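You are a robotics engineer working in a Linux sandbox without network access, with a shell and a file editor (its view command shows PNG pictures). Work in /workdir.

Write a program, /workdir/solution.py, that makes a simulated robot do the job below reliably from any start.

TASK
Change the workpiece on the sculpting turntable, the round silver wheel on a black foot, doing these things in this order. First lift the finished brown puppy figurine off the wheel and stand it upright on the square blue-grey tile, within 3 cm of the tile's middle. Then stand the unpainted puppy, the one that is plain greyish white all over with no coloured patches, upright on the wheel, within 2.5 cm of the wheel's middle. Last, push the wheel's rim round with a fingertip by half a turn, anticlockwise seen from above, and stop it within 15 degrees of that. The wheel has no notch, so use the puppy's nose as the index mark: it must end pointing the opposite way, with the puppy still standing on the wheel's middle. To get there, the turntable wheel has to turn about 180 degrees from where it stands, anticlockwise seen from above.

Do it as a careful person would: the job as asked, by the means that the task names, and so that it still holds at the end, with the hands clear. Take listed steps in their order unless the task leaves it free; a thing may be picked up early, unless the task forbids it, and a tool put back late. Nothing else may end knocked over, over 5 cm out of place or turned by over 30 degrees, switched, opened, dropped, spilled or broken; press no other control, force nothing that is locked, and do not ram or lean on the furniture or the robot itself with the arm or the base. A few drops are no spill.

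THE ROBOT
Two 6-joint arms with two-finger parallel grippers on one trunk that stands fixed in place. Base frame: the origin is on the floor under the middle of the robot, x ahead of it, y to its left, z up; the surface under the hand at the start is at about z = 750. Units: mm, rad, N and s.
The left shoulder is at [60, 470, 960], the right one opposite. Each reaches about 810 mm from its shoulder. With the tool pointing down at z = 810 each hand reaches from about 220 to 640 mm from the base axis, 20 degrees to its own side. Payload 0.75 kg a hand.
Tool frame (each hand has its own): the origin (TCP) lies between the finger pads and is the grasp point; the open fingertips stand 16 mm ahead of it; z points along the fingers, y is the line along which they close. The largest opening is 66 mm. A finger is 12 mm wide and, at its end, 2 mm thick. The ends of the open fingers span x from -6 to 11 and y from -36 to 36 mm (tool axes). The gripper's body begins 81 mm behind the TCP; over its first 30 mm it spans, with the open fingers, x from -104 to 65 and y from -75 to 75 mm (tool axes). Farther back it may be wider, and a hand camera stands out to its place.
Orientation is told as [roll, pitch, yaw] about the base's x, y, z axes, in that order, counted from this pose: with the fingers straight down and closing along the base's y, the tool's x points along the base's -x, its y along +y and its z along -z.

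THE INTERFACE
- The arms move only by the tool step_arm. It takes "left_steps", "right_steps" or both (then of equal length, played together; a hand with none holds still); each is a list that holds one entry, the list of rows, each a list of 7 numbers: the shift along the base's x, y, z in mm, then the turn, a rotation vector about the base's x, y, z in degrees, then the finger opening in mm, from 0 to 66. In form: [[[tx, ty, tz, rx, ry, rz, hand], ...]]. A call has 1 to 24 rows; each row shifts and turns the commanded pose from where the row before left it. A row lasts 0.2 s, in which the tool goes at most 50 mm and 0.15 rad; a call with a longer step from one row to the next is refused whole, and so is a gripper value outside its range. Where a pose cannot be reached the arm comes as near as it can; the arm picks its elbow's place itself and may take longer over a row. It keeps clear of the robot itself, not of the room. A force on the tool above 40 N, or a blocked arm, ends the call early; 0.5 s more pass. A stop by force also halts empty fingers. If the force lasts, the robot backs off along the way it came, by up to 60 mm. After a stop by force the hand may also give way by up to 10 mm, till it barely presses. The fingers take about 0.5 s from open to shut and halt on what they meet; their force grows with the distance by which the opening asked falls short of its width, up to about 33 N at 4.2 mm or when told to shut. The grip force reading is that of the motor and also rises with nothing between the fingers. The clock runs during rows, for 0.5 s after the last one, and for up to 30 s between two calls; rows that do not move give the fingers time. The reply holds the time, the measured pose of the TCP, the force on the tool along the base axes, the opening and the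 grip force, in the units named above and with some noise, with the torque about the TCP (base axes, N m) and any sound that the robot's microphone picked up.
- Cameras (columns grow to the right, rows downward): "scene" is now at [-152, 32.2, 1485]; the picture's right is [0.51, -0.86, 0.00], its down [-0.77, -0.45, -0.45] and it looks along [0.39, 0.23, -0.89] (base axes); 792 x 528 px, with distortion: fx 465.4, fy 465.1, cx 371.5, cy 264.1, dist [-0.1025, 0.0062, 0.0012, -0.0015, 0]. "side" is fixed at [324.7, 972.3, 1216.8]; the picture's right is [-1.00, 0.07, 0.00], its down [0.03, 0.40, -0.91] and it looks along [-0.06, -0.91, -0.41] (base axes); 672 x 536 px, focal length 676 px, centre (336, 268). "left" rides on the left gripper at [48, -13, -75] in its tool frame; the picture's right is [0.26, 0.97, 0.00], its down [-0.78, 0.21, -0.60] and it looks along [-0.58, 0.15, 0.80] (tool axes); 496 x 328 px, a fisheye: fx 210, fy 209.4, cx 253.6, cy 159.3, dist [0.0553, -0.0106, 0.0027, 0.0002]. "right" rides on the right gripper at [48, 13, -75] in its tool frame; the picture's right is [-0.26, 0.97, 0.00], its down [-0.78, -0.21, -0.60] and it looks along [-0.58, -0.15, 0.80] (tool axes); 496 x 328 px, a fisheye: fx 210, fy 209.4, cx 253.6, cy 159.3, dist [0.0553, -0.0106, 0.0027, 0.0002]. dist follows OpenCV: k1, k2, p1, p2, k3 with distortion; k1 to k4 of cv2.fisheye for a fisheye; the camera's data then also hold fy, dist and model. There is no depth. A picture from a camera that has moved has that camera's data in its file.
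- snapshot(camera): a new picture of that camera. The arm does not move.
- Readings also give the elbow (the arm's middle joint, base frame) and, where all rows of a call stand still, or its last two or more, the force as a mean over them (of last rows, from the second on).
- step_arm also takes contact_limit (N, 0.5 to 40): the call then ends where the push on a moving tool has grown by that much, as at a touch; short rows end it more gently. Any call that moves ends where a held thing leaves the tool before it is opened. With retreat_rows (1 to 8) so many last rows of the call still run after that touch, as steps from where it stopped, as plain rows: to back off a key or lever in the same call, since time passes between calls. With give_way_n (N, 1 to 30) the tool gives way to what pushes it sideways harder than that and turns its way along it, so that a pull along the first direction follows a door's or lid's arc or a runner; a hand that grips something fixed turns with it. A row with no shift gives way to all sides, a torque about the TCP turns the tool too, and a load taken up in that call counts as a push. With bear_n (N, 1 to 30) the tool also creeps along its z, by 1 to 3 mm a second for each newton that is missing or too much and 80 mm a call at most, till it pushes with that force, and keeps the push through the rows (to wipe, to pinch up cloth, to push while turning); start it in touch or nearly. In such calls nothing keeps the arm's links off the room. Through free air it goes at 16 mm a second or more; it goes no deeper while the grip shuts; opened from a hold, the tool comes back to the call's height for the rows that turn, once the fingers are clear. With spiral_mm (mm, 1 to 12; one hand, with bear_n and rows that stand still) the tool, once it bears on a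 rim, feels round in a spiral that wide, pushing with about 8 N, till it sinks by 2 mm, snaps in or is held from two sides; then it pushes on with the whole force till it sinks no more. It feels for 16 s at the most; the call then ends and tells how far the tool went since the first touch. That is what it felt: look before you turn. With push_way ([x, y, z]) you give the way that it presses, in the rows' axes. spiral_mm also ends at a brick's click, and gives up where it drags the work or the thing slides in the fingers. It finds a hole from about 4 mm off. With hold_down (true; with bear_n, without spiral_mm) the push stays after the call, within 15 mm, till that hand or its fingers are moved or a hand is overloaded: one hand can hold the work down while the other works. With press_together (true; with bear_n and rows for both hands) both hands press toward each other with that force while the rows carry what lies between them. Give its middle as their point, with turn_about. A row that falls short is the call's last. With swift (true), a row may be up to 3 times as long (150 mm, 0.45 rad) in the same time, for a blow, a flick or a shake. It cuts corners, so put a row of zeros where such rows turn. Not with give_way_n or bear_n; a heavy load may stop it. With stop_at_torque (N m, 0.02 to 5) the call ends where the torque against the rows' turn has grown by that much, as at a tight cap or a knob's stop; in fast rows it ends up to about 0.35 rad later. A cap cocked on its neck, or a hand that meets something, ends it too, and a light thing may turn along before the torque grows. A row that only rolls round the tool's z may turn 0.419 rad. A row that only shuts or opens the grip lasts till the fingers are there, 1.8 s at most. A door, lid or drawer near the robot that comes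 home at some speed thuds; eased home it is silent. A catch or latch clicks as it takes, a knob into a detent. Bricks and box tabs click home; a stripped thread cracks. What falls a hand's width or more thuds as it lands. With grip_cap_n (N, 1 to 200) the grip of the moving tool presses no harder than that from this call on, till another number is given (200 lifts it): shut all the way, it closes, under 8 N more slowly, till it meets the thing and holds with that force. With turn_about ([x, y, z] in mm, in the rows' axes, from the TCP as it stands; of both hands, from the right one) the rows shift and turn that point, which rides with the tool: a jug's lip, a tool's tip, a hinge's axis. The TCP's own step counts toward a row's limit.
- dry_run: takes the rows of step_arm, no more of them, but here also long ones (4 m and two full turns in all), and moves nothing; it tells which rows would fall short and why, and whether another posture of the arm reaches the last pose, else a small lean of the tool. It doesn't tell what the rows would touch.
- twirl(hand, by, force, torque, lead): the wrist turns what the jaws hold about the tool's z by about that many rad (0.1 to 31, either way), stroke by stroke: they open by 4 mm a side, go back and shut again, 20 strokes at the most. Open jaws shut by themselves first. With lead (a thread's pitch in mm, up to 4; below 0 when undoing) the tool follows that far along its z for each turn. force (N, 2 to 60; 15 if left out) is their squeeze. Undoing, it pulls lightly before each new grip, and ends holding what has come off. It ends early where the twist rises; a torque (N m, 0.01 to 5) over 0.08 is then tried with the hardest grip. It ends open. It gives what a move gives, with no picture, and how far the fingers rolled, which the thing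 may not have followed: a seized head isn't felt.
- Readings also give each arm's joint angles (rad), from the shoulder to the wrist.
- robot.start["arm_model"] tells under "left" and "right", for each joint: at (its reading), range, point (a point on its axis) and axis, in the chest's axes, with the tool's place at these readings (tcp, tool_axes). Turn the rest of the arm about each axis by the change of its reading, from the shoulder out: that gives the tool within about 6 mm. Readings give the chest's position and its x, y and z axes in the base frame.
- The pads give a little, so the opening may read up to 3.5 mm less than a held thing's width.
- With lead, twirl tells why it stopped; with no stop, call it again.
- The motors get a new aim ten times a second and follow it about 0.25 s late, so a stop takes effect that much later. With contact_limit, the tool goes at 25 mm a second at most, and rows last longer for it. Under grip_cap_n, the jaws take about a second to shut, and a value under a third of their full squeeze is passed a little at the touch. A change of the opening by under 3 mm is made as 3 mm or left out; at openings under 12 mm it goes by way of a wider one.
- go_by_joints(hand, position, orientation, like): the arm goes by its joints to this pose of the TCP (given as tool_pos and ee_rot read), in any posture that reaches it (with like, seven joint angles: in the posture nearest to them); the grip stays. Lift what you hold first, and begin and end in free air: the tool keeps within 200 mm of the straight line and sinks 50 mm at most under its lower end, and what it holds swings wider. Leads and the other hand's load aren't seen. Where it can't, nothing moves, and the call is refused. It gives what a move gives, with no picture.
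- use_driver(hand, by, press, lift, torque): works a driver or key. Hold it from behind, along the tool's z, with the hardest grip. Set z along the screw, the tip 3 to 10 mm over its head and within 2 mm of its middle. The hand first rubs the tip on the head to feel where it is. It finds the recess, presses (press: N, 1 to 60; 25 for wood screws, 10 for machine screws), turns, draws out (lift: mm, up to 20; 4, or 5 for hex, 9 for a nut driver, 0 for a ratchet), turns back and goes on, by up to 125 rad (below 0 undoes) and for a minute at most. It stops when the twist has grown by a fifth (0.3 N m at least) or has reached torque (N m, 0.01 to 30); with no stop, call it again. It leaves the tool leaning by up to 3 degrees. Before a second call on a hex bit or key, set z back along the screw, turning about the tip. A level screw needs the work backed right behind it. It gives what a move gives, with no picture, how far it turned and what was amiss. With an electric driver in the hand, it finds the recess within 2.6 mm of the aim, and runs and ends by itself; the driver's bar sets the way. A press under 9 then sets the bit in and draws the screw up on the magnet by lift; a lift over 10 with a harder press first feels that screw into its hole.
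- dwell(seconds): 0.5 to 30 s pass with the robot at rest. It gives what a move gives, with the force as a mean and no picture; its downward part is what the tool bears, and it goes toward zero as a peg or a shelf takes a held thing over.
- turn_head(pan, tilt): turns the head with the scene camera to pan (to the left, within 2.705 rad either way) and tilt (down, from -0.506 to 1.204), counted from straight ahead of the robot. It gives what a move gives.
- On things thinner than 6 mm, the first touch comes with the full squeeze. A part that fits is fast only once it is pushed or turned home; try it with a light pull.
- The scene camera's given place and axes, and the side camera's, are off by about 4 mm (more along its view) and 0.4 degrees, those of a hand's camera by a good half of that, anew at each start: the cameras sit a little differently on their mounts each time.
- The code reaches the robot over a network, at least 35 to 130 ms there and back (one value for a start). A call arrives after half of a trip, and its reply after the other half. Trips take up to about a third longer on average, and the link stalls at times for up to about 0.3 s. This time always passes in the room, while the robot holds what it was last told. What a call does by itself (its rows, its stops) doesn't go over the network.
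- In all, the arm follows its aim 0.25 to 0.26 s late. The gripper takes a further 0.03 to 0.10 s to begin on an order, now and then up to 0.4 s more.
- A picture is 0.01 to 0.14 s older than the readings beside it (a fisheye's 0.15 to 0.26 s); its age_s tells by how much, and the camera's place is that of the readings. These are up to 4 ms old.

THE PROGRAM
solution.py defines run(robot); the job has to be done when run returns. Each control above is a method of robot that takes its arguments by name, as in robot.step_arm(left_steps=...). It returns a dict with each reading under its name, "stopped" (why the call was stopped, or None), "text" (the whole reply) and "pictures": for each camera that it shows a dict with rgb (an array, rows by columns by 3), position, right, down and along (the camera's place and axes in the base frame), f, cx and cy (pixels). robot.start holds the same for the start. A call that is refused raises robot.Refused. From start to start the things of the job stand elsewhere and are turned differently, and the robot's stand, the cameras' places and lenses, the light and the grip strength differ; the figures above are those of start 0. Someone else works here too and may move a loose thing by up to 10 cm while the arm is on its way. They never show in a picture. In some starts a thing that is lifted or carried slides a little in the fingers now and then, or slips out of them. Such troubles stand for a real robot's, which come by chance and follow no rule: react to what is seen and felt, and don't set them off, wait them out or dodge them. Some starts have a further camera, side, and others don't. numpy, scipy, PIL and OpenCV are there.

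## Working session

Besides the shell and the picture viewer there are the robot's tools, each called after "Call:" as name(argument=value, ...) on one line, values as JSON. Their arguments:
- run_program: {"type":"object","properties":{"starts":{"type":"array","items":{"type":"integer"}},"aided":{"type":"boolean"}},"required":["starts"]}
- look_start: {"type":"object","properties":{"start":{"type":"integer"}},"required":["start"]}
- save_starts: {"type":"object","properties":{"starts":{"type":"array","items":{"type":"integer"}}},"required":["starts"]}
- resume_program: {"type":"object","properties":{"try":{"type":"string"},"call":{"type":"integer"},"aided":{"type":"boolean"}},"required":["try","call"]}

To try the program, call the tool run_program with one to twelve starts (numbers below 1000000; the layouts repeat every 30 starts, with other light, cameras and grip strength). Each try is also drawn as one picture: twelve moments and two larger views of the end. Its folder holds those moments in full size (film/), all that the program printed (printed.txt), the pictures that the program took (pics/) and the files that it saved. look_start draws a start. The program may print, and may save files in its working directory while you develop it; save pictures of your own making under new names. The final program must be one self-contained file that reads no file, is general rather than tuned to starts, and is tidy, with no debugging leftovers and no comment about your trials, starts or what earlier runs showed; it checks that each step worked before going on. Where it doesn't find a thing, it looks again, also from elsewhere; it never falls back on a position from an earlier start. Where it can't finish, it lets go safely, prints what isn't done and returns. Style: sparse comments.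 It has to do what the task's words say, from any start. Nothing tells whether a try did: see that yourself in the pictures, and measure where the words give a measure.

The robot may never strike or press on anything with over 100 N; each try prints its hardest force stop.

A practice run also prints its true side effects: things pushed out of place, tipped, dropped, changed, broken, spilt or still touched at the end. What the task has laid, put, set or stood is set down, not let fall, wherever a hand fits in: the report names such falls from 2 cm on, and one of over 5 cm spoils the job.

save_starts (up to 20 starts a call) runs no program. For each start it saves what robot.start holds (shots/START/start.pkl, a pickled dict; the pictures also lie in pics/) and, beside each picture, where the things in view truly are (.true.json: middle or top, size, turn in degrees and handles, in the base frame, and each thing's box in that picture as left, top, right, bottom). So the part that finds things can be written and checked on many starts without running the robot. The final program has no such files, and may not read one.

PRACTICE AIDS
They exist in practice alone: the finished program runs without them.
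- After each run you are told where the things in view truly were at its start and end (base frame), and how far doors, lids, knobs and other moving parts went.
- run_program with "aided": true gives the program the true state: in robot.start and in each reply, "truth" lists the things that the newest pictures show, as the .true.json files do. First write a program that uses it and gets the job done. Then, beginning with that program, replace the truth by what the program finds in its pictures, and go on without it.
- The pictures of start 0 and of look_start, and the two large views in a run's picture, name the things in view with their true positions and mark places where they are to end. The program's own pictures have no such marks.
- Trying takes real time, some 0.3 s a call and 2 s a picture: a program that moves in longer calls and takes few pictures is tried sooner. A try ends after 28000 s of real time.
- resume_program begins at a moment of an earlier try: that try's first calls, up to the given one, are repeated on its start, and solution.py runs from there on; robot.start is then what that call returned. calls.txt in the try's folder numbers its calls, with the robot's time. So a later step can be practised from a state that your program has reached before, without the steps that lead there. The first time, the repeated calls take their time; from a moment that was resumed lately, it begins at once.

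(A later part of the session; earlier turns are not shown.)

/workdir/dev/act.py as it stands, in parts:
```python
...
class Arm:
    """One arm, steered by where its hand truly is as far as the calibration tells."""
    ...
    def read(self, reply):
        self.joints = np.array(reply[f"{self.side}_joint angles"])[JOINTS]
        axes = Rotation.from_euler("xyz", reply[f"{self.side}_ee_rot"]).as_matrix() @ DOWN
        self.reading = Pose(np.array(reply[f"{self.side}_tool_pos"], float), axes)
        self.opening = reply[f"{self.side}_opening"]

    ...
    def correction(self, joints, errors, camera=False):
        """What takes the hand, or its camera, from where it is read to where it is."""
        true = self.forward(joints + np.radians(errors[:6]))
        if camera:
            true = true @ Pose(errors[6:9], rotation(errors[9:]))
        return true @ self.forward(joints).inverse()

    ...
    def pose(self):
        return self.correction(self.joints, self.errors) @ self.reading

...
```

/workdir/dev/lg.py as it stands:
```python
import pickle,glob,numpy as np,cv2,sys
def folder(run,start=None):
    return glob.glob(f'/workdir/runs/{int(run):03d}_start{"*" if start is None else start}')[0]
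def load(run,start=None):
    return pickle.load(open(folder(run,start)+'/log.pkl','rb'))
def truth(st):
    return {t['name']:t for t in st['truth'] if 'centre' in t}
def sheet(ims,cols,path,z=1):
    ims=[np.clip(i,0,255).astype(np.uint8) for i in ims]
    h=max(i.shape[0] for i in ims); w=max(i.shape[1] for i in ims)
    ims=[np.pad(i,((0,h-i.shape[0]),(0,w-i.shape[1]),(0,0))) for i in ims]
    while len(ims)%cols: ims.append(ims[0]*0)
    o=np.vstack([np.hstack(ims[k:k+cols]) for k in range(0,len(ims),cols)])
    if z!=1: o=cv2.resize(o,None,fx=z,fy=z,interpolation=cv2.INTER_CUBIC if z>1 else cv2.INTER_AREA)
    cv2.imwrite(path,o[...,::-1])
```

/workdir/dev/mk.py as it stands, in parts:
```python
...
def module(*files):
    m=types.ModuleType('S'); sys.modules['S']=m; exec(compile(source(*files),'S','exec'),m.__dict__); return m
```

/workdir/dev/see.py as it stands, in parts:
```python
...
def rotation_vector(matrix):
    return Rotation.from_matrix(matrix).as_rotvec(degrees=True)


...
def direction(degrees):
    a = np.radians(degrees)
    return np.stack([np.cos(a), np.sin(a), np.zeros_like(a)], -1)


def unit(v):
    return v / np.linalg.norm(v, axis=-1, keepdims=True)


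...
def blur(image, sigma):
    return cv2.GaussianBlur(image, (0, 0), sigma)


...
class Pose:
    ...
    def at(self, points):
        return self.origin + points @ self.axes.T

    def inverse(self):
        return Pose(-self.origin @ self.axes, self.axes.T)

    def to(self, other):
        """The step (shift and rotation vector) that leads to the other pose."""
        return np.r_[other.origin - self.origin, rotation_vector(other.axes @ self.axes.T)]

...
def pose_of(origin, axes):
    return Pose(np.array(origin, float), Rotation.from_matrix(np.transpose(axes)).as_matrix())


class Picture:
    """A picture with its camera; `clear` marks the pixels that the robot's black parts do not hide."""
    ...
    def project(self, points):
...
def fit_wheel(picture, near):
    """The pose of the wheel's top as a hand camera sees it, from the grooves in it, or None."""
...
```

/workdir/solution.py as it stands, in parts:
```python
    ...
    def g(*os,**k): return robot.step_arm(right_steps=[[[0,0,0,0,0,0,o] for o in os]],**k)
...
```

Call:
resume_program(try="007_start6", call=124, aided=true)

```text
start 6: the program ran to its end; ended at 238 s after 43 calls; force stops 0; side effects: blank puppy is still touched; picture: runs/011_start6/film.png
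truly, at the start (base frame, mm): brown puppy figurine middle [368.0, 0.0, 817.0], turned 90.0 degrees; grey work tile middle [272.0, 238.0, 753.0], turned 165.0 degrees; unpainted puppy figurine middle [280.0, -217.0, 776.0], turned 142.0 degrees; sculpting turntable top [370.0, 0.0, 791.0], turned 90.0 degrees; turntable wheel middle [370.0, 0.0, 786.0], turned to 0.0 degrees (shut 0.0, open 360.0); sculpting turntable middle [370.0, 0.0, 765.0], turned 90.0 degrees; clay pebble pot middle [569.0, -134.0, 775.0], turned 130.0 degrees; clay berry pot middle [563.0, -78.0, 775.0], turned 170.0 degrees; clay flower pot middle [575.0, -190.0, 775.0], turned 90.0 degrees; checked drying tray middle [560.0, -90.0, 754.0], turned 90.0 degrees; steel tool cup middle [470.0, 355.0, 795.0], turned 90.0 degrees
truly, at the end (base frame, mm): brown puppy figurine middle [273.0, 241.0, 782.0], turned -154.0 degrees; grey work tile middle [272.0, 238.0, 753.0], turned 165.0 degrees; unpainted puppy figurine middle [364.0, -4.0, 817.0], turned 68.0 degrees; sculpting turntable top [370.0, 0.0, 791.0], turned 90.0 degrees; turntable wheel middle [370.0, 0.0, 786.0], turned to 0.4 degrees (shut 0.0, open 360.0); sculpting turntable middle [370.0, 0.0, 765.0], turned 90.0 degrees; clay berry pot middle [563.0, -78.0, 775.0], turned 170.0 degrees; checked drying tray middle [560.0, -90.0, 754.0], turned 90.0 degrees; clay pebble pot middle [569.0, -134.0, 775.0], turned 130.0 degrees; steel tool cup middle [470.0, 355.0, 795.0], turned 90.0 degrees; clay flower pot middle [575.0, -190.0, 775.0], turned 90.0 degrees; patterned mug middle [470.0, 613.0, 797.0], turned 150.0 degrees; white tile middle [638.0, 172.0, 755.0], turned 93.0 degrees; peach clay ball middle [562.0, 460.0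, 765.0]; small wire coil middle [564.0, 458.0, 755.0], turned 90.0 degrees; black saucepan middle [705.0, 129.0, 817.0], turned -36.0 degrees
truly, parts that move: turntable wheel turns from 0 (shut) to 360 (open) degrees: 0 at the start, -4.1 to 4.9 on the way, 0.4 at the end
cap3_27   [371.8, -3.6, 821.2] o34.0 f0.1 p[369.0, 4.0] y49.0 t0 s-4.1
  close   [372.2, -3.9, 821.2] o24.2 f16.2 p[369.0, 4.0] y48.0 t4 s-3.7
direct66  [372.4, -5.1, 819.6] o65.5 f0.1 p[367.0, 5.0] y49.0 t0 s-3.7
  close   [372.6, -5.7, 819.7] o24.0 f16.4 p[369.0, 3.0] y46.0 t5 s-3.4
direct28  [372.9, -4.7, 819.6] o34.0 f0.0 p[369.0, 3.0] y46.0 t0 s-3.4
  close   [372.8, -4.9, 819.7] o23.8 f16.6 p[368.0, 3.0] y50.0 t5 s-2.4
ramp      [372.6, -5.8, 819.7] o33.8 f0.1 p[367.0, 2.0] y52.0 t0 s-0.2
  close   [372.5, -5.6, 819.9] o24.0 f16.6 p[368.0, 1.0] y54.0 t3 s0.8
cap3_34   [372.0, -5.1, 819.7] o34.5 f0.3 p[367.0, 2.0] y54.0 t0 s0.8
  close   [372.5, -5.4, 819.7] o23.8 f15.7 p[367.0, 1.0] y56.0 t3 s0.6
cap3_27   [371.7, -4.9, 819.7] o34.2 f0.0 p[366.0, 1.0] y56.0 t0 s0.7
  close   [372.0, -5.4, 819.7] o23.5 f16.5 p[366.0, 0.0] y58.0 t3 s2.5
direct66  [372.2, -4.7, 819.4] o66.0 f0.1 p[365.0, 1.0] y58.0 t0 s2.5
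  close   [372.8, -5.6, 819.3] o23.5 f16.3 p[367.0, -1.0] y60.0 t2 s4.8
direct28  [372.1, -4.9, 819.2] o33.5 f0.0 p[366.0, 0.0] y60.0 t0 s4.8
  close   [372.2, -5.7, 819.3] o23.5 f16.7 p[365.0, -1.0] y62.0 t2 s4.2
ramp      [372.7, -5.4, 819.3] o34.5 f0.1 p[364.0, 0.0] y62.0 t0 s4.2
  close   [372.1, -4.3, 819.2] o23.5 f16.4 p[365.0, -1.0] y63.0 t1 s3.9
cap3_34   [371.5, -5.3, 818.8] o34.0 f0.2 p[365.0, -1.0] y64.0 t0 s4.9
  close   [371.9, -5.2, 818.8] o23.5 f16.8 p[366.0, -1.0] y64.0 t1 s3.4
cap3_27   [372.5, -5.3, 819.0] o34.0 f0.0 p[366.0, -1.0] y63.0 t0 s2.6
  close   [371.8, -5.2, 818.9] o23.2 f16.4 p[365.0, -1.0] y64.0 t2 s0.9
direct66  [372.2, -5.1, 819.1] o66.0 f0.0 p[364.0, 0.0] y64.0 t0 s0.9
  close   [371.7, -4.8, 819.0] o23.2 f16.3 p[364.0, -2.0] y65.0 t1 s1.1
direct28  [372.7, -5.4, 819.0] o34.2 f0.1 p[364.0, -1.0] y65.0 t0 s1.1
  close   [372.2, -5.0, 819.0] o23.0 f16.6 p[364.0, -2.0] y66.0 t2 s1.2
ramp      [372.4, -4.9, 818.3] o33.8 f0.1 p[364.0, -3.0] y65.0 t0 s1.2
  close   [372.2, -5.6, 818.3] o23.0 f16.5 p[364.0, -3.0] y67.0 t1 s0.8
cap3_34   [371.6, -5.0, 818.4] o33.8 f0.1 p[363.0, -3.0] y67.0 t0 s0.4
  close   [372.8, -5.6, 818.3] o23.5 f16.5 p[364.0, -4.0] y68.0 t0 s0.4
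```

```bash
cd /workdir/dev; python - <<'E'
import lg,cv2,glob,pickle,numpy as np
ims=[]
for s in range(8):
    st=pickle.load(open(f'/workdir/shots/{s}/start.pkl','rb'))
    for side in ('left','right'):
        d=st['pictures'][side]; im=d['rgb'].copy()
        ims.append(im[70:230,130:380])
        if s<4: print(s,side,d['f'],d['fy'],d['cx'],d['cy'],st[side+'_opening'])
lg.sheet(ims,4,'a.png',1.5)
E
```

```text
0 left 210.0 209.4 253.6 159.3 66.1
0 right 210.0 209.4 253.6 159.3 66.1
1 left 210.0 209.4 253.6 159.3 66.0
1 right 210.0 209.4 253.6 159.3 66.0
2 left 210.0 209.4 253.6 159.3 66.0
2 right 210.0 209.4 253.6 159.3 66.0
3 left 210.0 209.4 253.6 159.3 66.0
3 right 210.0 209.4 253.6 159.3 66.0
```

View /workdir/dev/a.png

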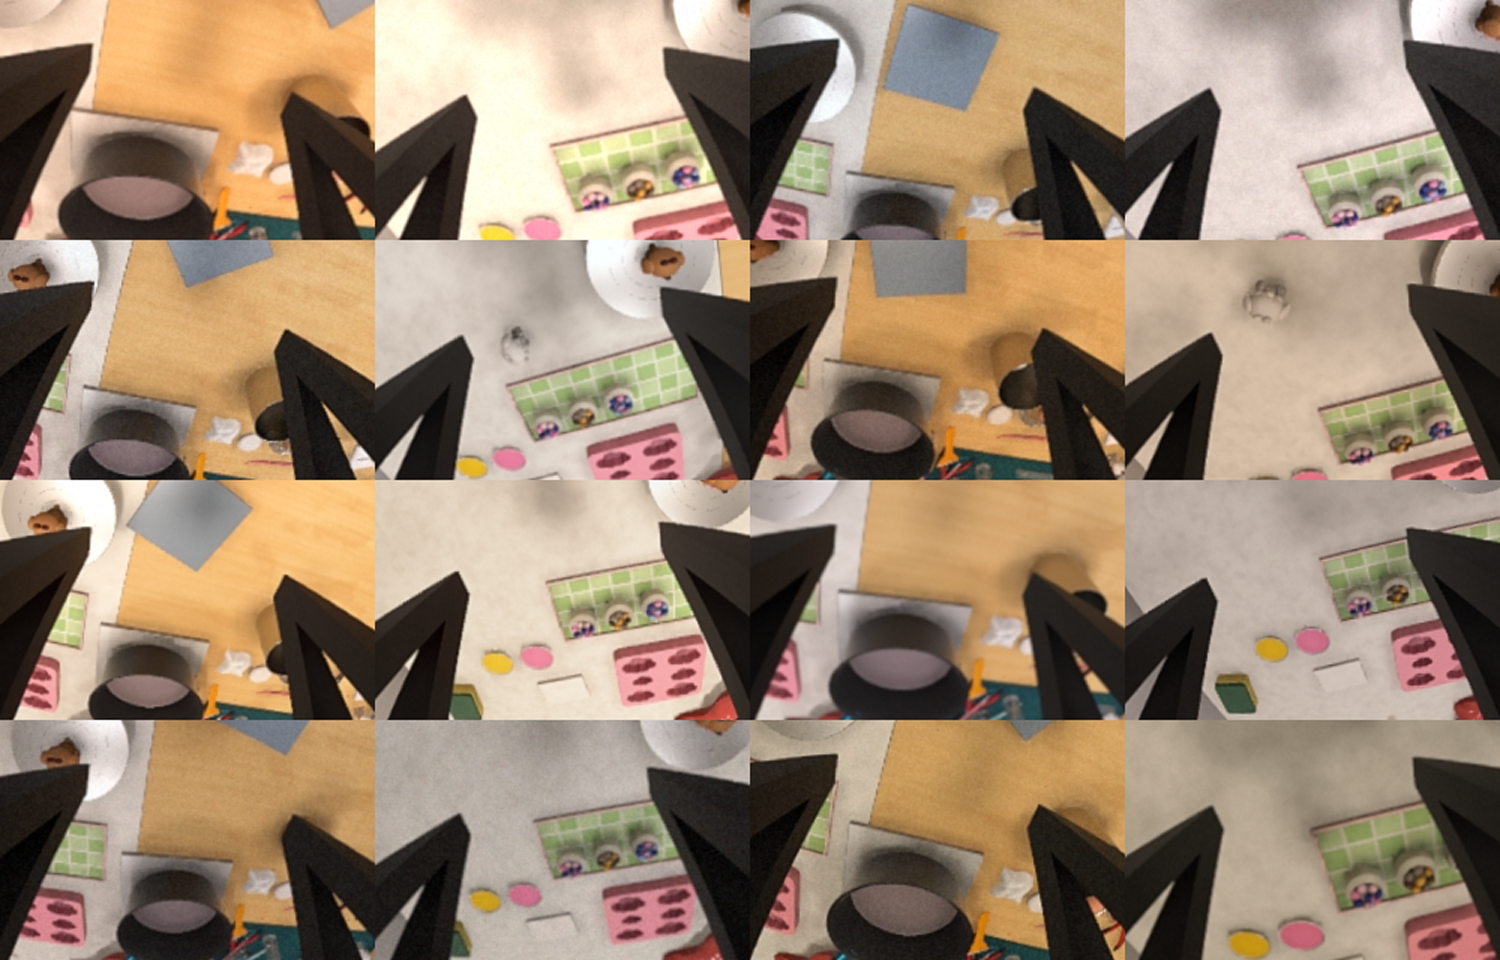

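```bash
cd /workdir/dev; cat > ev.py <<'E'
import lg,numpy as np,sys,glob,re
def events(run,s):
    st,L=lg.load(run,s); last={}; held={'left':False,'right':False}; out=[]
    for i,(n,_,k,r) in enumerate([('start','',{},st)]+L):
        for side in held:
            if side+'_opening' not in r: continue
            if side+'_steps' in k: held[side]=k[side+'_steps'][0][-1][6]==0 and r[side+'_opening']>10
            if held[side] and r[side+'_finger_force']<8 and k.get('grip_cap_n',18)>10: out.append(f'[{i}] loose grip {side} {r[side+"_finger_force"]} o{r[side+"_opening"]}')
        if r.get('stopped'): out.append(f'[{i}] stop {r["stopped"]}')
        for t in r.get('truth',[]):
            if 'centre' not in t: continue
            c=np.array(t['centre'])
            if t['name'] in last and np.linalg.norm(c-last[t['name']][0])>8:
                d=min(np.linalg.norm(np.array(r.get(sd+'_tool_pos',[0,0,0]))-c) for sd in held)
                if d>45 and 'left_tool_pos' in r: out.append(f'[{last[t["name"]][2]}-{i}] {t["name"]} {last[t["name"]][0]} {last[t["name"]][1]} -> {c} {t.get("yaw")} tilt {t.get("tilt")} hand {d:.0f} t={r["t"]}')
            last[t['name']]=(c,t.get('yaw'),i)
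    return out
if __name__=='__main__':
    for f in sorted(glob.glob(f'/workdir/runs/{int(sys.argv[1]):03d}_*')):
        s=int(f.split('start')[1]); print(s,*events(sys.argv[1],s),sep='\n   ')
E
python ev.py 7; python ev.py 6; python ev.py 5
```

```text
0
1
   [116-117] unpainted puppy figurine [432. -49. 817.] -142.0 -> [404. -38. 817.] -144.0 tilt 0 hand 79 t=171.9
   [155-156] unpainted puppy figurine [401. -57. 817.] -87.0 -> [417. -70. 817.] -23.0 tilt 0 hand 45 t=223.5
   [176-177] unpainted puppy figurine [416. -70. 817.] -26.0 -> [435. -63. 817.] 34.0 tilt 0 hand 67 t=252.0
10
   [7-8] brown puppy figurine [368.  50. 817.] 90.0 -> [411.  51. 817.] 94.0 tilt 0 hand 101 t=25.1
2
4
   [121-122] unpainted puppy figurine [370.   9. 823.] -137.0 -> [411.  -4. 806.] -102.0 tilt 85 hand 52 t=170.4
5
6
   [41] loose grip left 0.1 o24.5
7
   [10-11] brown puppy figurine [368.  50. 817.] 90.0 -> [364.  19. 817.] 92.0 tilt 0 hand 100 t=26.4
8
9
3
10
18
6
```

```bash
cd /workdir/dev; cat > t13.py <<'E'
import sys,lg,mk,numpy as np
S=mk.module('see.py','act.py')
np.set_printoptions(precision=1,suppress=True,linewidth=220)
class R: pass
for s in (4,0):
    st,L=lg.load(7,s); r=R(); r.start=st
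    arms={sd:S.Arm(r,sd) for sd in ('left','right')}
    mount={}
    for sd,a in arms.items():
        d=st['pictures'][sd]; mount[sd]=a.reading.inverse()@S.pose_of(d['position'],[d['right'],d['down'],d['along']])
    print(mount)
    for i,(n,_,k,rep) in enumerate(L[:135]):
        if n=='step_arm':
            for a in arms.values(): a.read(rep)
            sd='left' if 'left_steps' in k else 'right'; last=np.sum(k[sd+'_steps'][0],0)[:3]; lr=np.linalg.norm(k[sd+'_steps'][0][-1][:3])
        if n=='snapshot' and k['camera']!='scene':
            sd=k['camera']; d=rep['pictures'][sd]
            tool=S.pose_of(d['position'],[d['right'],d['down'],d['along']])@mount[sd].inverse()
            print(i+1,sd,'moved since',arms[sd].reading.to(tool),'age',d.get('age_s'),'last move',last,'row %.0f'%lr, list(rep.keys()) if i<12 else '')
E
python t13.py
```

```text
{'left': Pose(origin=array([ 48.2, -12.9, -74. ]), axes=array([[ 0.3, -0.8, -0.6],
       [ 1. ,  0.2,  0.2],
       [-0. , -0.6,  0.8]])), 'right': Pose(origin=array([ 47.2,  11.5, -73.9]), axes=array([[-0.3, -0.8, -0.6],
       [ 1. , -0.2, -0.2],
       [ 0. , -0.6,  0.8]]))}
7 left moved since [-0.3 -0.7  0.4 -0.1  0.  -0.1] age 0.202 last move [  21.2 -385.6  -55.8] row 22 ['stopped', 'text', 'taken', 'truth', 'pictures']
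10 left moved since [-0.6 -0.7  0.4 -0.1  0.  -0. ] age 0.193 last move [  5.5  -3.1 -14.2] row 16 ['stopped', 'text', 'taken', 'truth', 'pictures']
13 left moved since [-0.4 -0.  -0.1 -0.1  0.  -0. ] age 0.206 last move [  4.7  -3.2 -13.2] row 14 
15 left moved since [-0.1 -0.5  0.3 -0.1 -0.  -0. ] age 0.216 last move [-36.9  -6.   11.9] row 2 
19 left moved since [-0.4  0.  -0.2 -0.  -0.  -0. ] age 0.225 last move [  1.8  -2.  -14. ] row 14 
21 left moved since [-0.6  0.1 -0.1 -0.  -0.  -0.1] age 0.219 last move [-4.7 24.1 13. ] row 3 
24 left moved since [-0.5  0.1  0.2 -0.1 -0.  -0.1] age 0.203 last move [  8.9  29.3 -17.1] row 2 
27 left moved since [-0.4 -0.3 -0.1 -0.  -0.1 -0. ] age 0.199 last move [  4.5  -2.5 -14.7] row 16 
30 left moved since [-0.5 -0.4  0.2 -0.1  0.  -0. ] age 0.223 last move [-3.3  0.3 -3.6] row 5 
32 left moved since [-0.3 -0.5 -0.  -0.1 -0.  -0.1] age 0.225 last move [ -1.9  -6.2 -32.8] row 17 
36 left moved since [-0.4 -0.3  0.3 -0.  -0.  -0.1] age 0.216 last move [ 0.   0.  24.8] row 25 
39 left moved since [ 0.1 -0.3  0.1 -0.1 -0.1 -0.1] age 0.196 last move [ 3.9 -0.9 -1.3] row 4 
42 left moved since [ 0.1 -0.   0.2 -0.1  0.  -0.1] age 0.196 last move [ -0.8   2.  -13.4] row 14 
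58 left moved since [-0.5 -0.2  0.3 -0.   0.  -0. ] age 0.211 last move [-0.2 -4.8 18.5] row 19 
64 right moved since [-0.9 -1.1 -0.3  0.1 -0.   0.1] age 0.233 last move [-105.6   88.5   -9.4] row 20 
67 right moved since [-0.9 -0.2 -0.1 -0.1 -0.   0. ] age 0.212 last move [-136.3  123.8  -20.5] row 19 
71 right moved since [ 0.5  0.2 -0.4 -0.  -0.  -0. ] age 0.204 last move [-137.5  132.2  -15.7] row 19 
74 right moved since [-0.7 -1.2  0.1  0.   0.1  0. ] age 0.232 last move [-98.3  85.   -9.9] row 19 
77 right moved since [ 0.4 -2.7 -0.4 -0.  -0.   0. ] age 0.218 last move [-78.   27.  -14.1] row 17 
80 right moved since [-0.7 -2.6 -0.2 -0.1  0.1  0.2] age 0.218 last move [-89.4  56.3   0. ] row 18 
83 right moved since [-0.8 -1.3 -0.4 -0.  -0.1 -0. ] age 0.228 last move [-126.1  102.8   -8.3] row 18 
87 right moved since [-1.  -1.8 -0.4 -0.   0.1  0. ] age 0.231 last move [  3.2  -1.2 -12.6] row 13 
90 right moved since [-1.1 -1.7  0.1 -0.1  0.  -0. ] age 0.225 last move [-0.8 -0.4 -1.4] row 2 
93 right moved since [-0.9 -1.2  0.1  0.   0.  -0. ] age 0.209 last move [ 0.2  2.1 -0.4] row 2 
96 right moved since [-1.  -1.5  0.4 -0.   0.1  0. ] age 0.225 last move [ 0.   0.  87.1] row 29 
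99 right moved since [-0.5 -0.2  0.   0.1 -0.   0. ] age 0.213 last move [-94.3  82.5 -10. ] row 18 
104 right moved since [-0.6 -0.7  0.  -0.   0.1  0. ] age 0.215 last move [0.4 0.7 3.7] row 4 
125 right moved since [-0.7 -0.7  0.2  0.  -0.   0.1] age 0.219 last move [ 0.3  3.6 24.9] row 25 
135 right moved since [-0.2 -1.9 -0.1 -0.1  0.1 -0. ] age 0.227 last move [ 9.1 -4.1 -1.8] row 10 
{'left': Pose(origin=array([ 47.1, -12.5, -74. ]), axes=array([[ 0.3, -0.8, -0.6],
       [ 1. ,  0.2,  0.2],
       [ 0. , -0.6,  0.8]])), 'right': Pose(origin=array([ 48.7,  13.5, -73.8]), axes=array([[-0.3, -0.8, -0.6],
       [ 1. , -0.2, -0.2],
       [ 0. , -0.6,  0.8]]))}
7 left moved since [-0.1  0.8 -0.   0.1 -0.1  0.1] age 0.206 last move [  29.3 -336.5  -55.6] row 21 ['stopped', 'text', 'taken', 'truth', 'pictures']
10 left moved since [ 0.4  0.6 -0.1  0.1 -0.2 -0. ] age 0.185 last move [  2.6  -1.8 -15.2] row 15 ['stopped', 'text', 'taken', 'truth', 'pictures']
13 left moved since [ 1.5  1.1 -0.6 -0.  -0.2  0.1] age 0.185 last move [  1.   -0.5 -14.9] row 15 
15 left moved since [-0.   0.7  0.1  0.  -0.1  0.1] age 0.196 last move [-32.6  -5.8  12.1] row 2 
19 left moved since [-0.3 -0.3 -0.5 -0.1 -0.  -0. ] age 0.188 last move [ -0.9  -3.1 -15.6] row 16 
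21 left moved since [-0.4  0.3 -0.2  0.1  0.   0.1] age 0.192 last move [-3.8 25.  13.1] row 3 
23 left moved since [-0.3  1.2 -0.2  0.1 -0.  -0. ] age 0.194 last move [11.2 29.4  4.3] row 3 
30 left moved since [ 0.8  0.9 -0.1  0.1 -0.2 -0. ] age 0.183 last move [ 1.2 -0.5  5.8] row 6 
34 left moved since [ 0.5  0.8  0.1  0.1 -0.2  0. ] age 0.207 last move [0.  0.  3.2] row 3 
37 left moved since [ 0.5  0.8 -0.2  0.1 -0.1 -0. ] age 0.207 last move [ -3.3   4.8 -25.9] row 13 
42 left moved since [ 0.5  0.5  0.8 -0.  -0.2 -0. ] age 0.198 last move [ 0.   0.  23.9] row 24 
45 left moved since [ 0.2  0.4  0.2  0.1 -0.  -0. ] age 0.185 last move [ 1.6  0.6 -7.1] row 7 
48 left moved since [-0.3  0.4  0.1  0.1 -0.  -0. ] age 0.181 last move [-2.5  2.4 -6.9] row 8 
61 left moved since [-0.   0.4  0.4  0.1 -0.1  0.1] age 0.182 last move [ 8.8 -3.8 16.4] row 19 
69 right moved since [ 0.4  1.2  0.7 -0.1 -0.  -0. ] age 0.234 last move [ 0.6 -0.6 12.6] row 13 
73 right moved since [-0.2  0.3  0.4  0.   0.1  0.1] age 0.233 last move [ -6.5   3.9 -13.6] row 16 
77 right moved since [-0.7 -0.1  0.  -0.  -0.   0. ] age 0.218 last move [ -1.9   0.7 -18.2] row 18 
80 right moved since [ 0.6  1.3  0.8 -0.1 -0.  -0. ] age 0.234 last move [-111.5   83.   -11.9] row 20 
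83 right moved since [-0.9  1.8  0.4 -0.2 -0.1  0.1] age 0.237 last move [-91.6  30.6 -17.1] row 20 
86 right moved since [-0.3  1.7  0.3 -0.2 -0.   0.1] age 0.227 last move [-104.1   57.7    5. ] row 20 
89 right moved since [-0.1  0.8  0.4 -0.1 -0.   0.1] age 0.217 last move [-141.6  101.    -3.8] row 19 
95 right moved since [-0.2  1.9  0.4 -0.1 -0.1  0. ] age 0.221 last move [3.4 2.3 0. ] row 4 
99 right moved since [-0.8  1.3 -0.4 -0.1 -0.  -0. ] age 0.212 last move [-1.3 -0.7  0. ] row 2 
101 right moved since [-0.4  1.8 -0.1 -0.2 -0.1  0. ] age 0.234 last move [ -5.1   6.4 -31.6] row 16 
105 right moved since [-0.3  1.8  0.7 -0.2 -0.   0.1] age 0.217 last move [ 0.   0.  87.5] row 29 
111 right moved since [ 0.5  0.5  0.2 -0.   0.   0.1] age 0.219 last move [ 1.2  0.5 11.3] row 11 
114 right moved since [ 0.4  0.9  0.5 -0.1 -0.   0. ] age 0.22 last move [  0.6  -1.7 -25.8] row 13 
130 right moved since [ 0.2  0.7  0.4 -0.  -0.   0. ] age 0.233 last move [ 0.3  1.4 24.3] row 24 
```

```bash
cd /workdir/dev; cat > t14.py <<'E'
import sys,lg,mk,numpy as np,cv2
S=mk.module('see.py','act.py')
np.set_printoptions(precision=1,suppress=True,linewidth=220)
class R: pass
st,L=lg.load(7,0); r=R(); r.start=st
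a=S.Arm(r,'right'); a.errors=np.array([-1.6,-0.1,-0.4,1.9,3.3,0.6,4.7,-2.7,-1.2,-0.2,-0.1,0.])
ims=[]
for i,(n,_,k,rep) in enumerate(L[:135]):
    if n=='step_arm': a.read(rep)
    if n=='snapshot' and k['camera']=='right':
        p=S.Picture(rep['pictures']['right'],a.correction(a.joints,a.errors,True))
        t=S.fit_wheel(p,np.array([368,46,791.]))
        print(i+1,a.pose.origin,np.degrees(a.joints),t and (t.origin,np.degrees(t.axes[:2,2])))
        if i+1 in(111,114,130,89):
            im=cv2.resize(p.rgb.astype(np.uint8),None,fx=1.5,fy=1.5,interpolation=cv2.INTER_CUBIC)
            if t:
              for rr in (20,35,50,75):
                for u in p.project(t.at(rr*S.direction(np.arange(0,360,10.)))): cv2.circle(im,tuple(np.int32((u+.5)*1.5)),1,(255,0,0),-1)
            ims.append(im)
lg.sheet(ims,2,'a.png')
E
python t14.py
```

```text
69 [362.2  18.8 930.5] [59.4 34.7 65.8 -0.3 59.4  0.2] (array([369.4,  43.7, 792.8]), array([-0.2, -0.1]))
73 [344.3  45.2 898.4] [ 69.4  41.5  61.7 -24.5  60.8  60.2] (array([364.6,  47.4, 790.2]), array([ 0.3, -0.4]))
77 [329.4  27.  891.8] [ 71.7  51.1  45.1 -26.8  84.4  96.9] (array([365.9,  46.6, 788.2]), array([ 0. , -0.4]))
80 [368.8  31.9 888.3] [60.  47.3 49.8 -1.8 71.3 -0.1] (array([365. ,  47. , 793.3]), array([-0.6,  0.1]))
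83 [379.1   5.  895.9] [ 48.4  51.5  44.4  25.8  83.5 -99.3] (array([363.8,  46.5, 790.5]), array([-0.3,  0.4]))
86 [377.1  19.5 890.7] [ 51.5  39.9  66.9  23.2  56.5 -64.6] (array([365.2,  45.5, 791.1]), array([-0.2,  0.7]))
89 [354.6   5.  884.5] [60.3 26.7 94.5 -5.5 21.4  2.9] (array([366. ,  46.3, 790.1]), array([-0.2,  0.4]))
95 [ 293.8 -125.1  842.4] [ 48.9  19.9 110.3  23.6  42.8 -85.7] None
99 [ 278.5 -118.5  815.5] [ 53.6  22.5 111.3  17.5  38.1 -76.3] None
101 [ 274.2 -112.2  785. ] [ 54.4  26.8 111.9  20.9  32.9 -77.8] None
105 [ 269.1 -119.9  853. ] [ 54.6  17.7 109.8  14.9  45.4 -70.7] None
111 [357.4  37.  856.1] [61.1 44.1 62.7 -1.6 56.3 19.4] (array([367.9,  44. , 792.9]), array([0.2, 0.2]))
114 [365.   43.3 846.4] [60.8 47.9 57.4 -1.7 58.9 18.8] (array([367.4,  43.3, 789.4]), array([0.3, 0.3]))
130 [361.2  32.1 877.5] [60.9 44.4 57.6 -2.6 63.9 22.1] (array([368.3,  45. , 799.8]), array([-0.2, -0.3]))
```

View /workdir/dev/a.png

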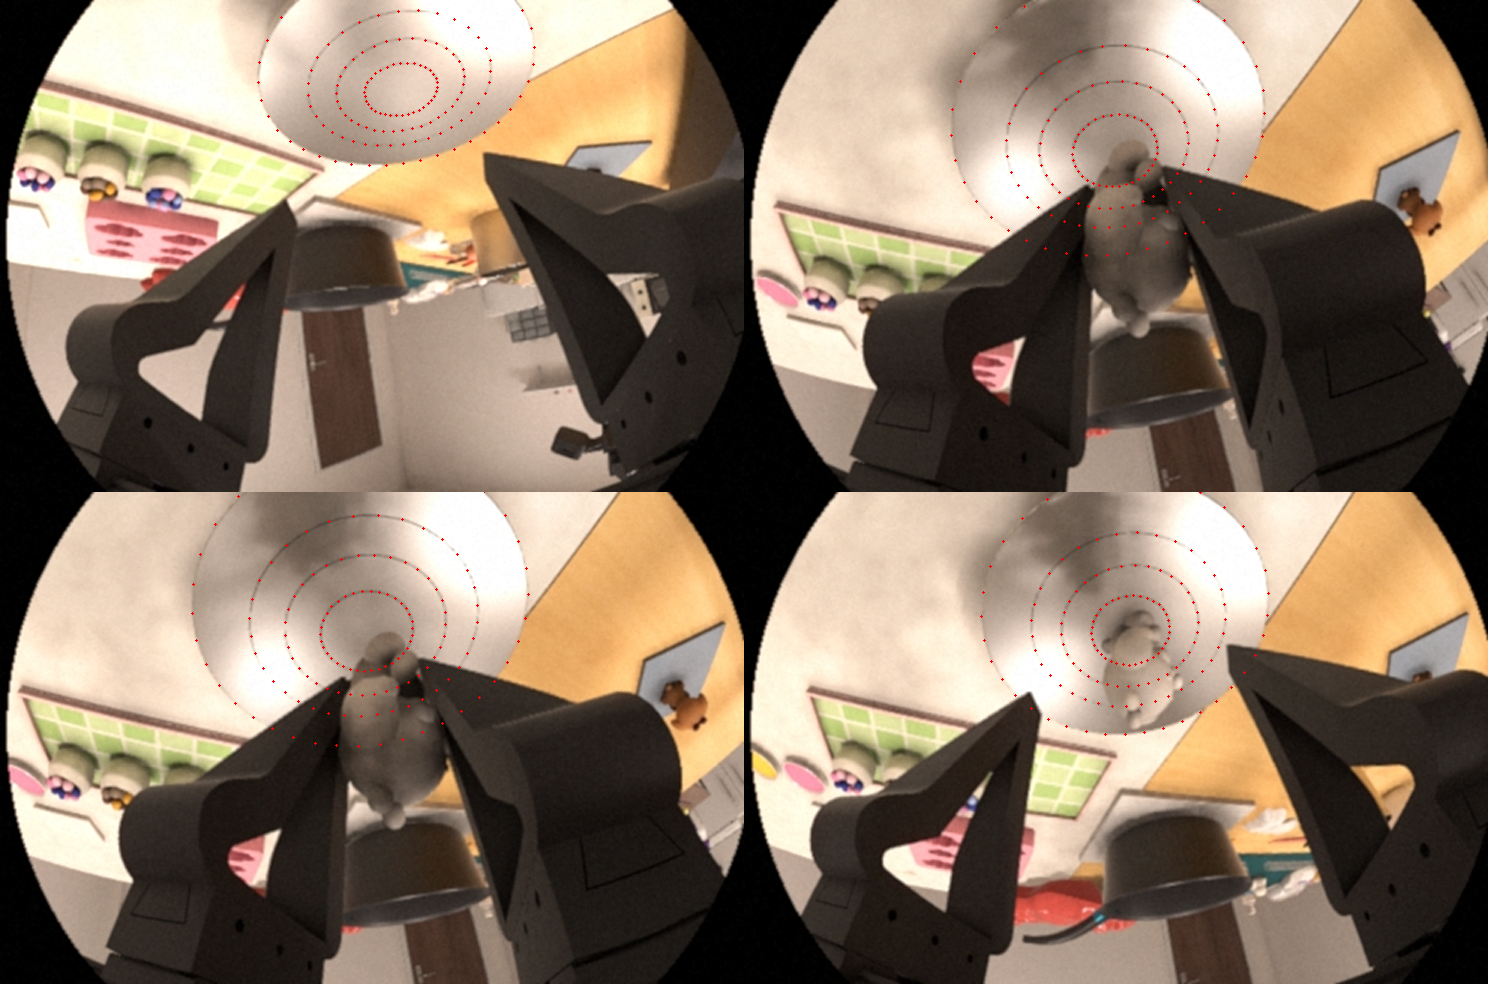

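```bash
cd /workdir/dev; cat > fing.py <<'E'
import sys,lg,mk,numpy as np,cv2,pickle,glob,json
from scipy.optimize import least_squares
from scipy.ndimage import map_coordinates
S=mk.module('see.py','act.py')
np.set_printoptions(precision=2,suppress=True,linewidth=220)
NOM={'left':(np.array([48,-13,-75.]),[[0.26,0.97,0],[-0.78,0.21,-0.60],[-0.58,0.15,0.80]]),'right':(np.array([48,13,-75.]),[[-0.26,0.97,0],[-0.78,-0.21,-0.60],[-0.58,-0.15,0.80]])}
class R: pass
P=[];M={'left':[],'right':[]}
for s in range(20):
    st=pickle.load(open(f'/workdir/shots/{s}/start.pkl','rb')); r=R(); r.start=st
    for sd in ('left','right'):
        a=S.Arm(r,sd); d=st['pictures'][sd]
        p=S.Picture(d,a.reading.inverse()); P.append((p,a.opening,sd,s)); M[sd].append(np.r_[p.position,S.rotation_vector(p.axes@S.pose_of(*NOM[sd]).axes.T)])
for sd in M: print(sd,np.mean(M[sd],0),np.std(M[sd],0))
V=np.array([[-14,0,-50],[-6,0,16],[6,0,16],[20,27,-45.]])
def verts(V,o,side): return (V+[0,o/2,0])*[1,side,1]
def edgepts(V,o,side):
    v=verts(V,o,side)
    return [v[1]+np.linspace(.06,.6,14)[:,None]*(v[0]-v[1]), v[1]+np.linspace(.3,.7,4)[:,None]*(v[2]-v[1]), v[2]+np.linspace(.08,.55,14)[:,None]*(v[3]-v[2])],v
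def measure(p,o,V,sh,w):
    b=S.blur(p.rgb.max(-1),0.6); out=[]
    for side in (1,-1):
        E,v=edgepts(V,o,side); c=p.project(v.mean(0)-sh)
        for k,e in enumerate(E):
            u=p.project(e-sh); t=S.unit(u[-1]-u[0]); n=np.array([t[1],-t[0]]); n*=np.sign(n@(u.mean(0)-c))
            a=np.linspace(-w,w,int(8*w)+1); pr=u[:,None]+a[:,None]*n
            val=map_coordinates(b,[pr[...,1],pr[...,0]],order=1); g=np.gradient(val,axis=1)
            for j in range(len(u)):
                i=g[j].argmax()
                if 0<i<len(a)-1 and g[j,i]>4 and val[j,max(i-10,0)]<70: out.append((side,k,j,pr[j,i],n))
    return out
if __name__=='__main__':
  SH=np.zeros((len(P),3))
  for w in (12,8,4,3):
    obs=[measure(p,o,V,SH[i],w) for i,(p,o,_,_) in enumerate(P)]
    def unpack(x):
        V=np.array([[x[0],x[1],-50],[x[2],x[3],x[4]],[x[5],x[6],x[7]],[x[8],x[9],-45.]]); return V,x[10:].reshape(-1,3)
    def res(x):
        V,SH=unpack(x); r=[]
        for i,(p,o,_,_) in enumerate(P):
            U={}
            for side in (1,-1):
                for k,e in enumerate(edgepts(V,o,side)[0]): U[side,k]=p.project(e-SH[i])
            r+=[(U[s,k][j]-u)@n for s,k,j,u,n in obs[i]]
        return np.r_[r,SH.ravel()/6,3*SH.sum(0),x[1]/3,x[3]/1,x[6]/1,(x[4]-16)/3,(x[7]-16)/3]
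    x=np.r_[V[0,:2],V[1],V[2],V[3,:2],SH.ravel()]
    f=least_squares(res,x,loss='soft_l1',f_scale=.5,max_nfev=8); V,SH=unpack(f.x)
    print(w,V.ravel(),'sh std',SH.std(0),'med',np.median(np.abs(f.fun)),len(f.fun))
  pickle.dump((V,SH),open('fing.pkl','wb')); print(SH[:20])
  ims=[]
  for i in (0,1,6,9):
    p,o,_,_=P[i]; im=cv2.resize(p.rgb.astype(np.uint8),None,fx=1.5,fy=1.5,interpolation=cv2.INTER_CUBIC)
    for side in (1,-1):
        v=verts(V,o,side)
        for a,b in zip(v,v[1:]):
            for u in p.project(a+np.linspace(0,1,15)[:,None]*(b-a)-SH[i]): cv2.circle(im,tuple(np.int32((u+.5)*1.5)),1,(255,0,0),-1)
    ims.append(im)
  lg.sheet(ims,2,'a.png')
E
time python fing.py
```

```text
left [ 47.6  -12.78 -74.14  -0.1    0.12   0.09] [0.44 0.35 0.16 0.07 0.06 0.05]
right [ 47.5   12.8  -74.02   0.11   0.11  -0.12] [0.86 0.82 0.16 0.07 0.06 0.06]
12 [-16.1    2.36 -50.    -4.38   1.28  16.29   8.68  -0.53  17.61  20.92  27.52 -45.  ] sh std [1.54 1.31 0.8 ] med 0.43118022560705294 2374
8 [-21.8    4.78 -50.    -0.31  -0.72  15.58   9.42  -0.7   15.46  20.71  28.72 -45.  ] sh std [1.77 1.41 2.35] med 0.20313125251960235 2474
4 [-22.9    5.46 -50.     0.08  -0.92  14.17   9.59  -0.36  15.32  20.65  29.24 -45.  ] sh std [1.77 1.4  2.42] med 0.18114459855711856 2462
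3 [-23.21   5.51 -50.     0.17  -0.97  14.04   9.58  -0.42  15.32  20.58  29.31 -45.  ] sh std [1.78 1.41 2.4 ] med 0.20551488432983323 2460
[[ 0.44 -0.99  0.46]
 [ 1.05 -2.49 -0.63]
 [-0.67  1.81 -2.51]
 [ 0.6  -0.01 -2.66]
 [ 0.81  0.39 -3.77]
 [ 2.69 -0.86  0.  ]
 [-2.87  0.91  2.67]
 [ 1.28 -1.7  -1.07]
 [ 1.54  0.22 -2.36]
 [-0.21  1.08  0.61]
 [ 0.32  1.69 -0.47]
 [ 2.29  0.76  1.56]
 [-1.37 -0.05  2.94]
 [ 3.07  2.9  -4.88]
 [-2.37  1.16 -0.13]
 [-2.1  -2.58 -0.2 ]
 [-1.2   2.5   0.71]
 [-0.52 -1.41  1.17]
 [ 2.9  -0.42 -3.01]
 [-1.45 -1.31  3.18]]
real	0m32.119s
user	0m34.237s
sys	0m0.264s
```

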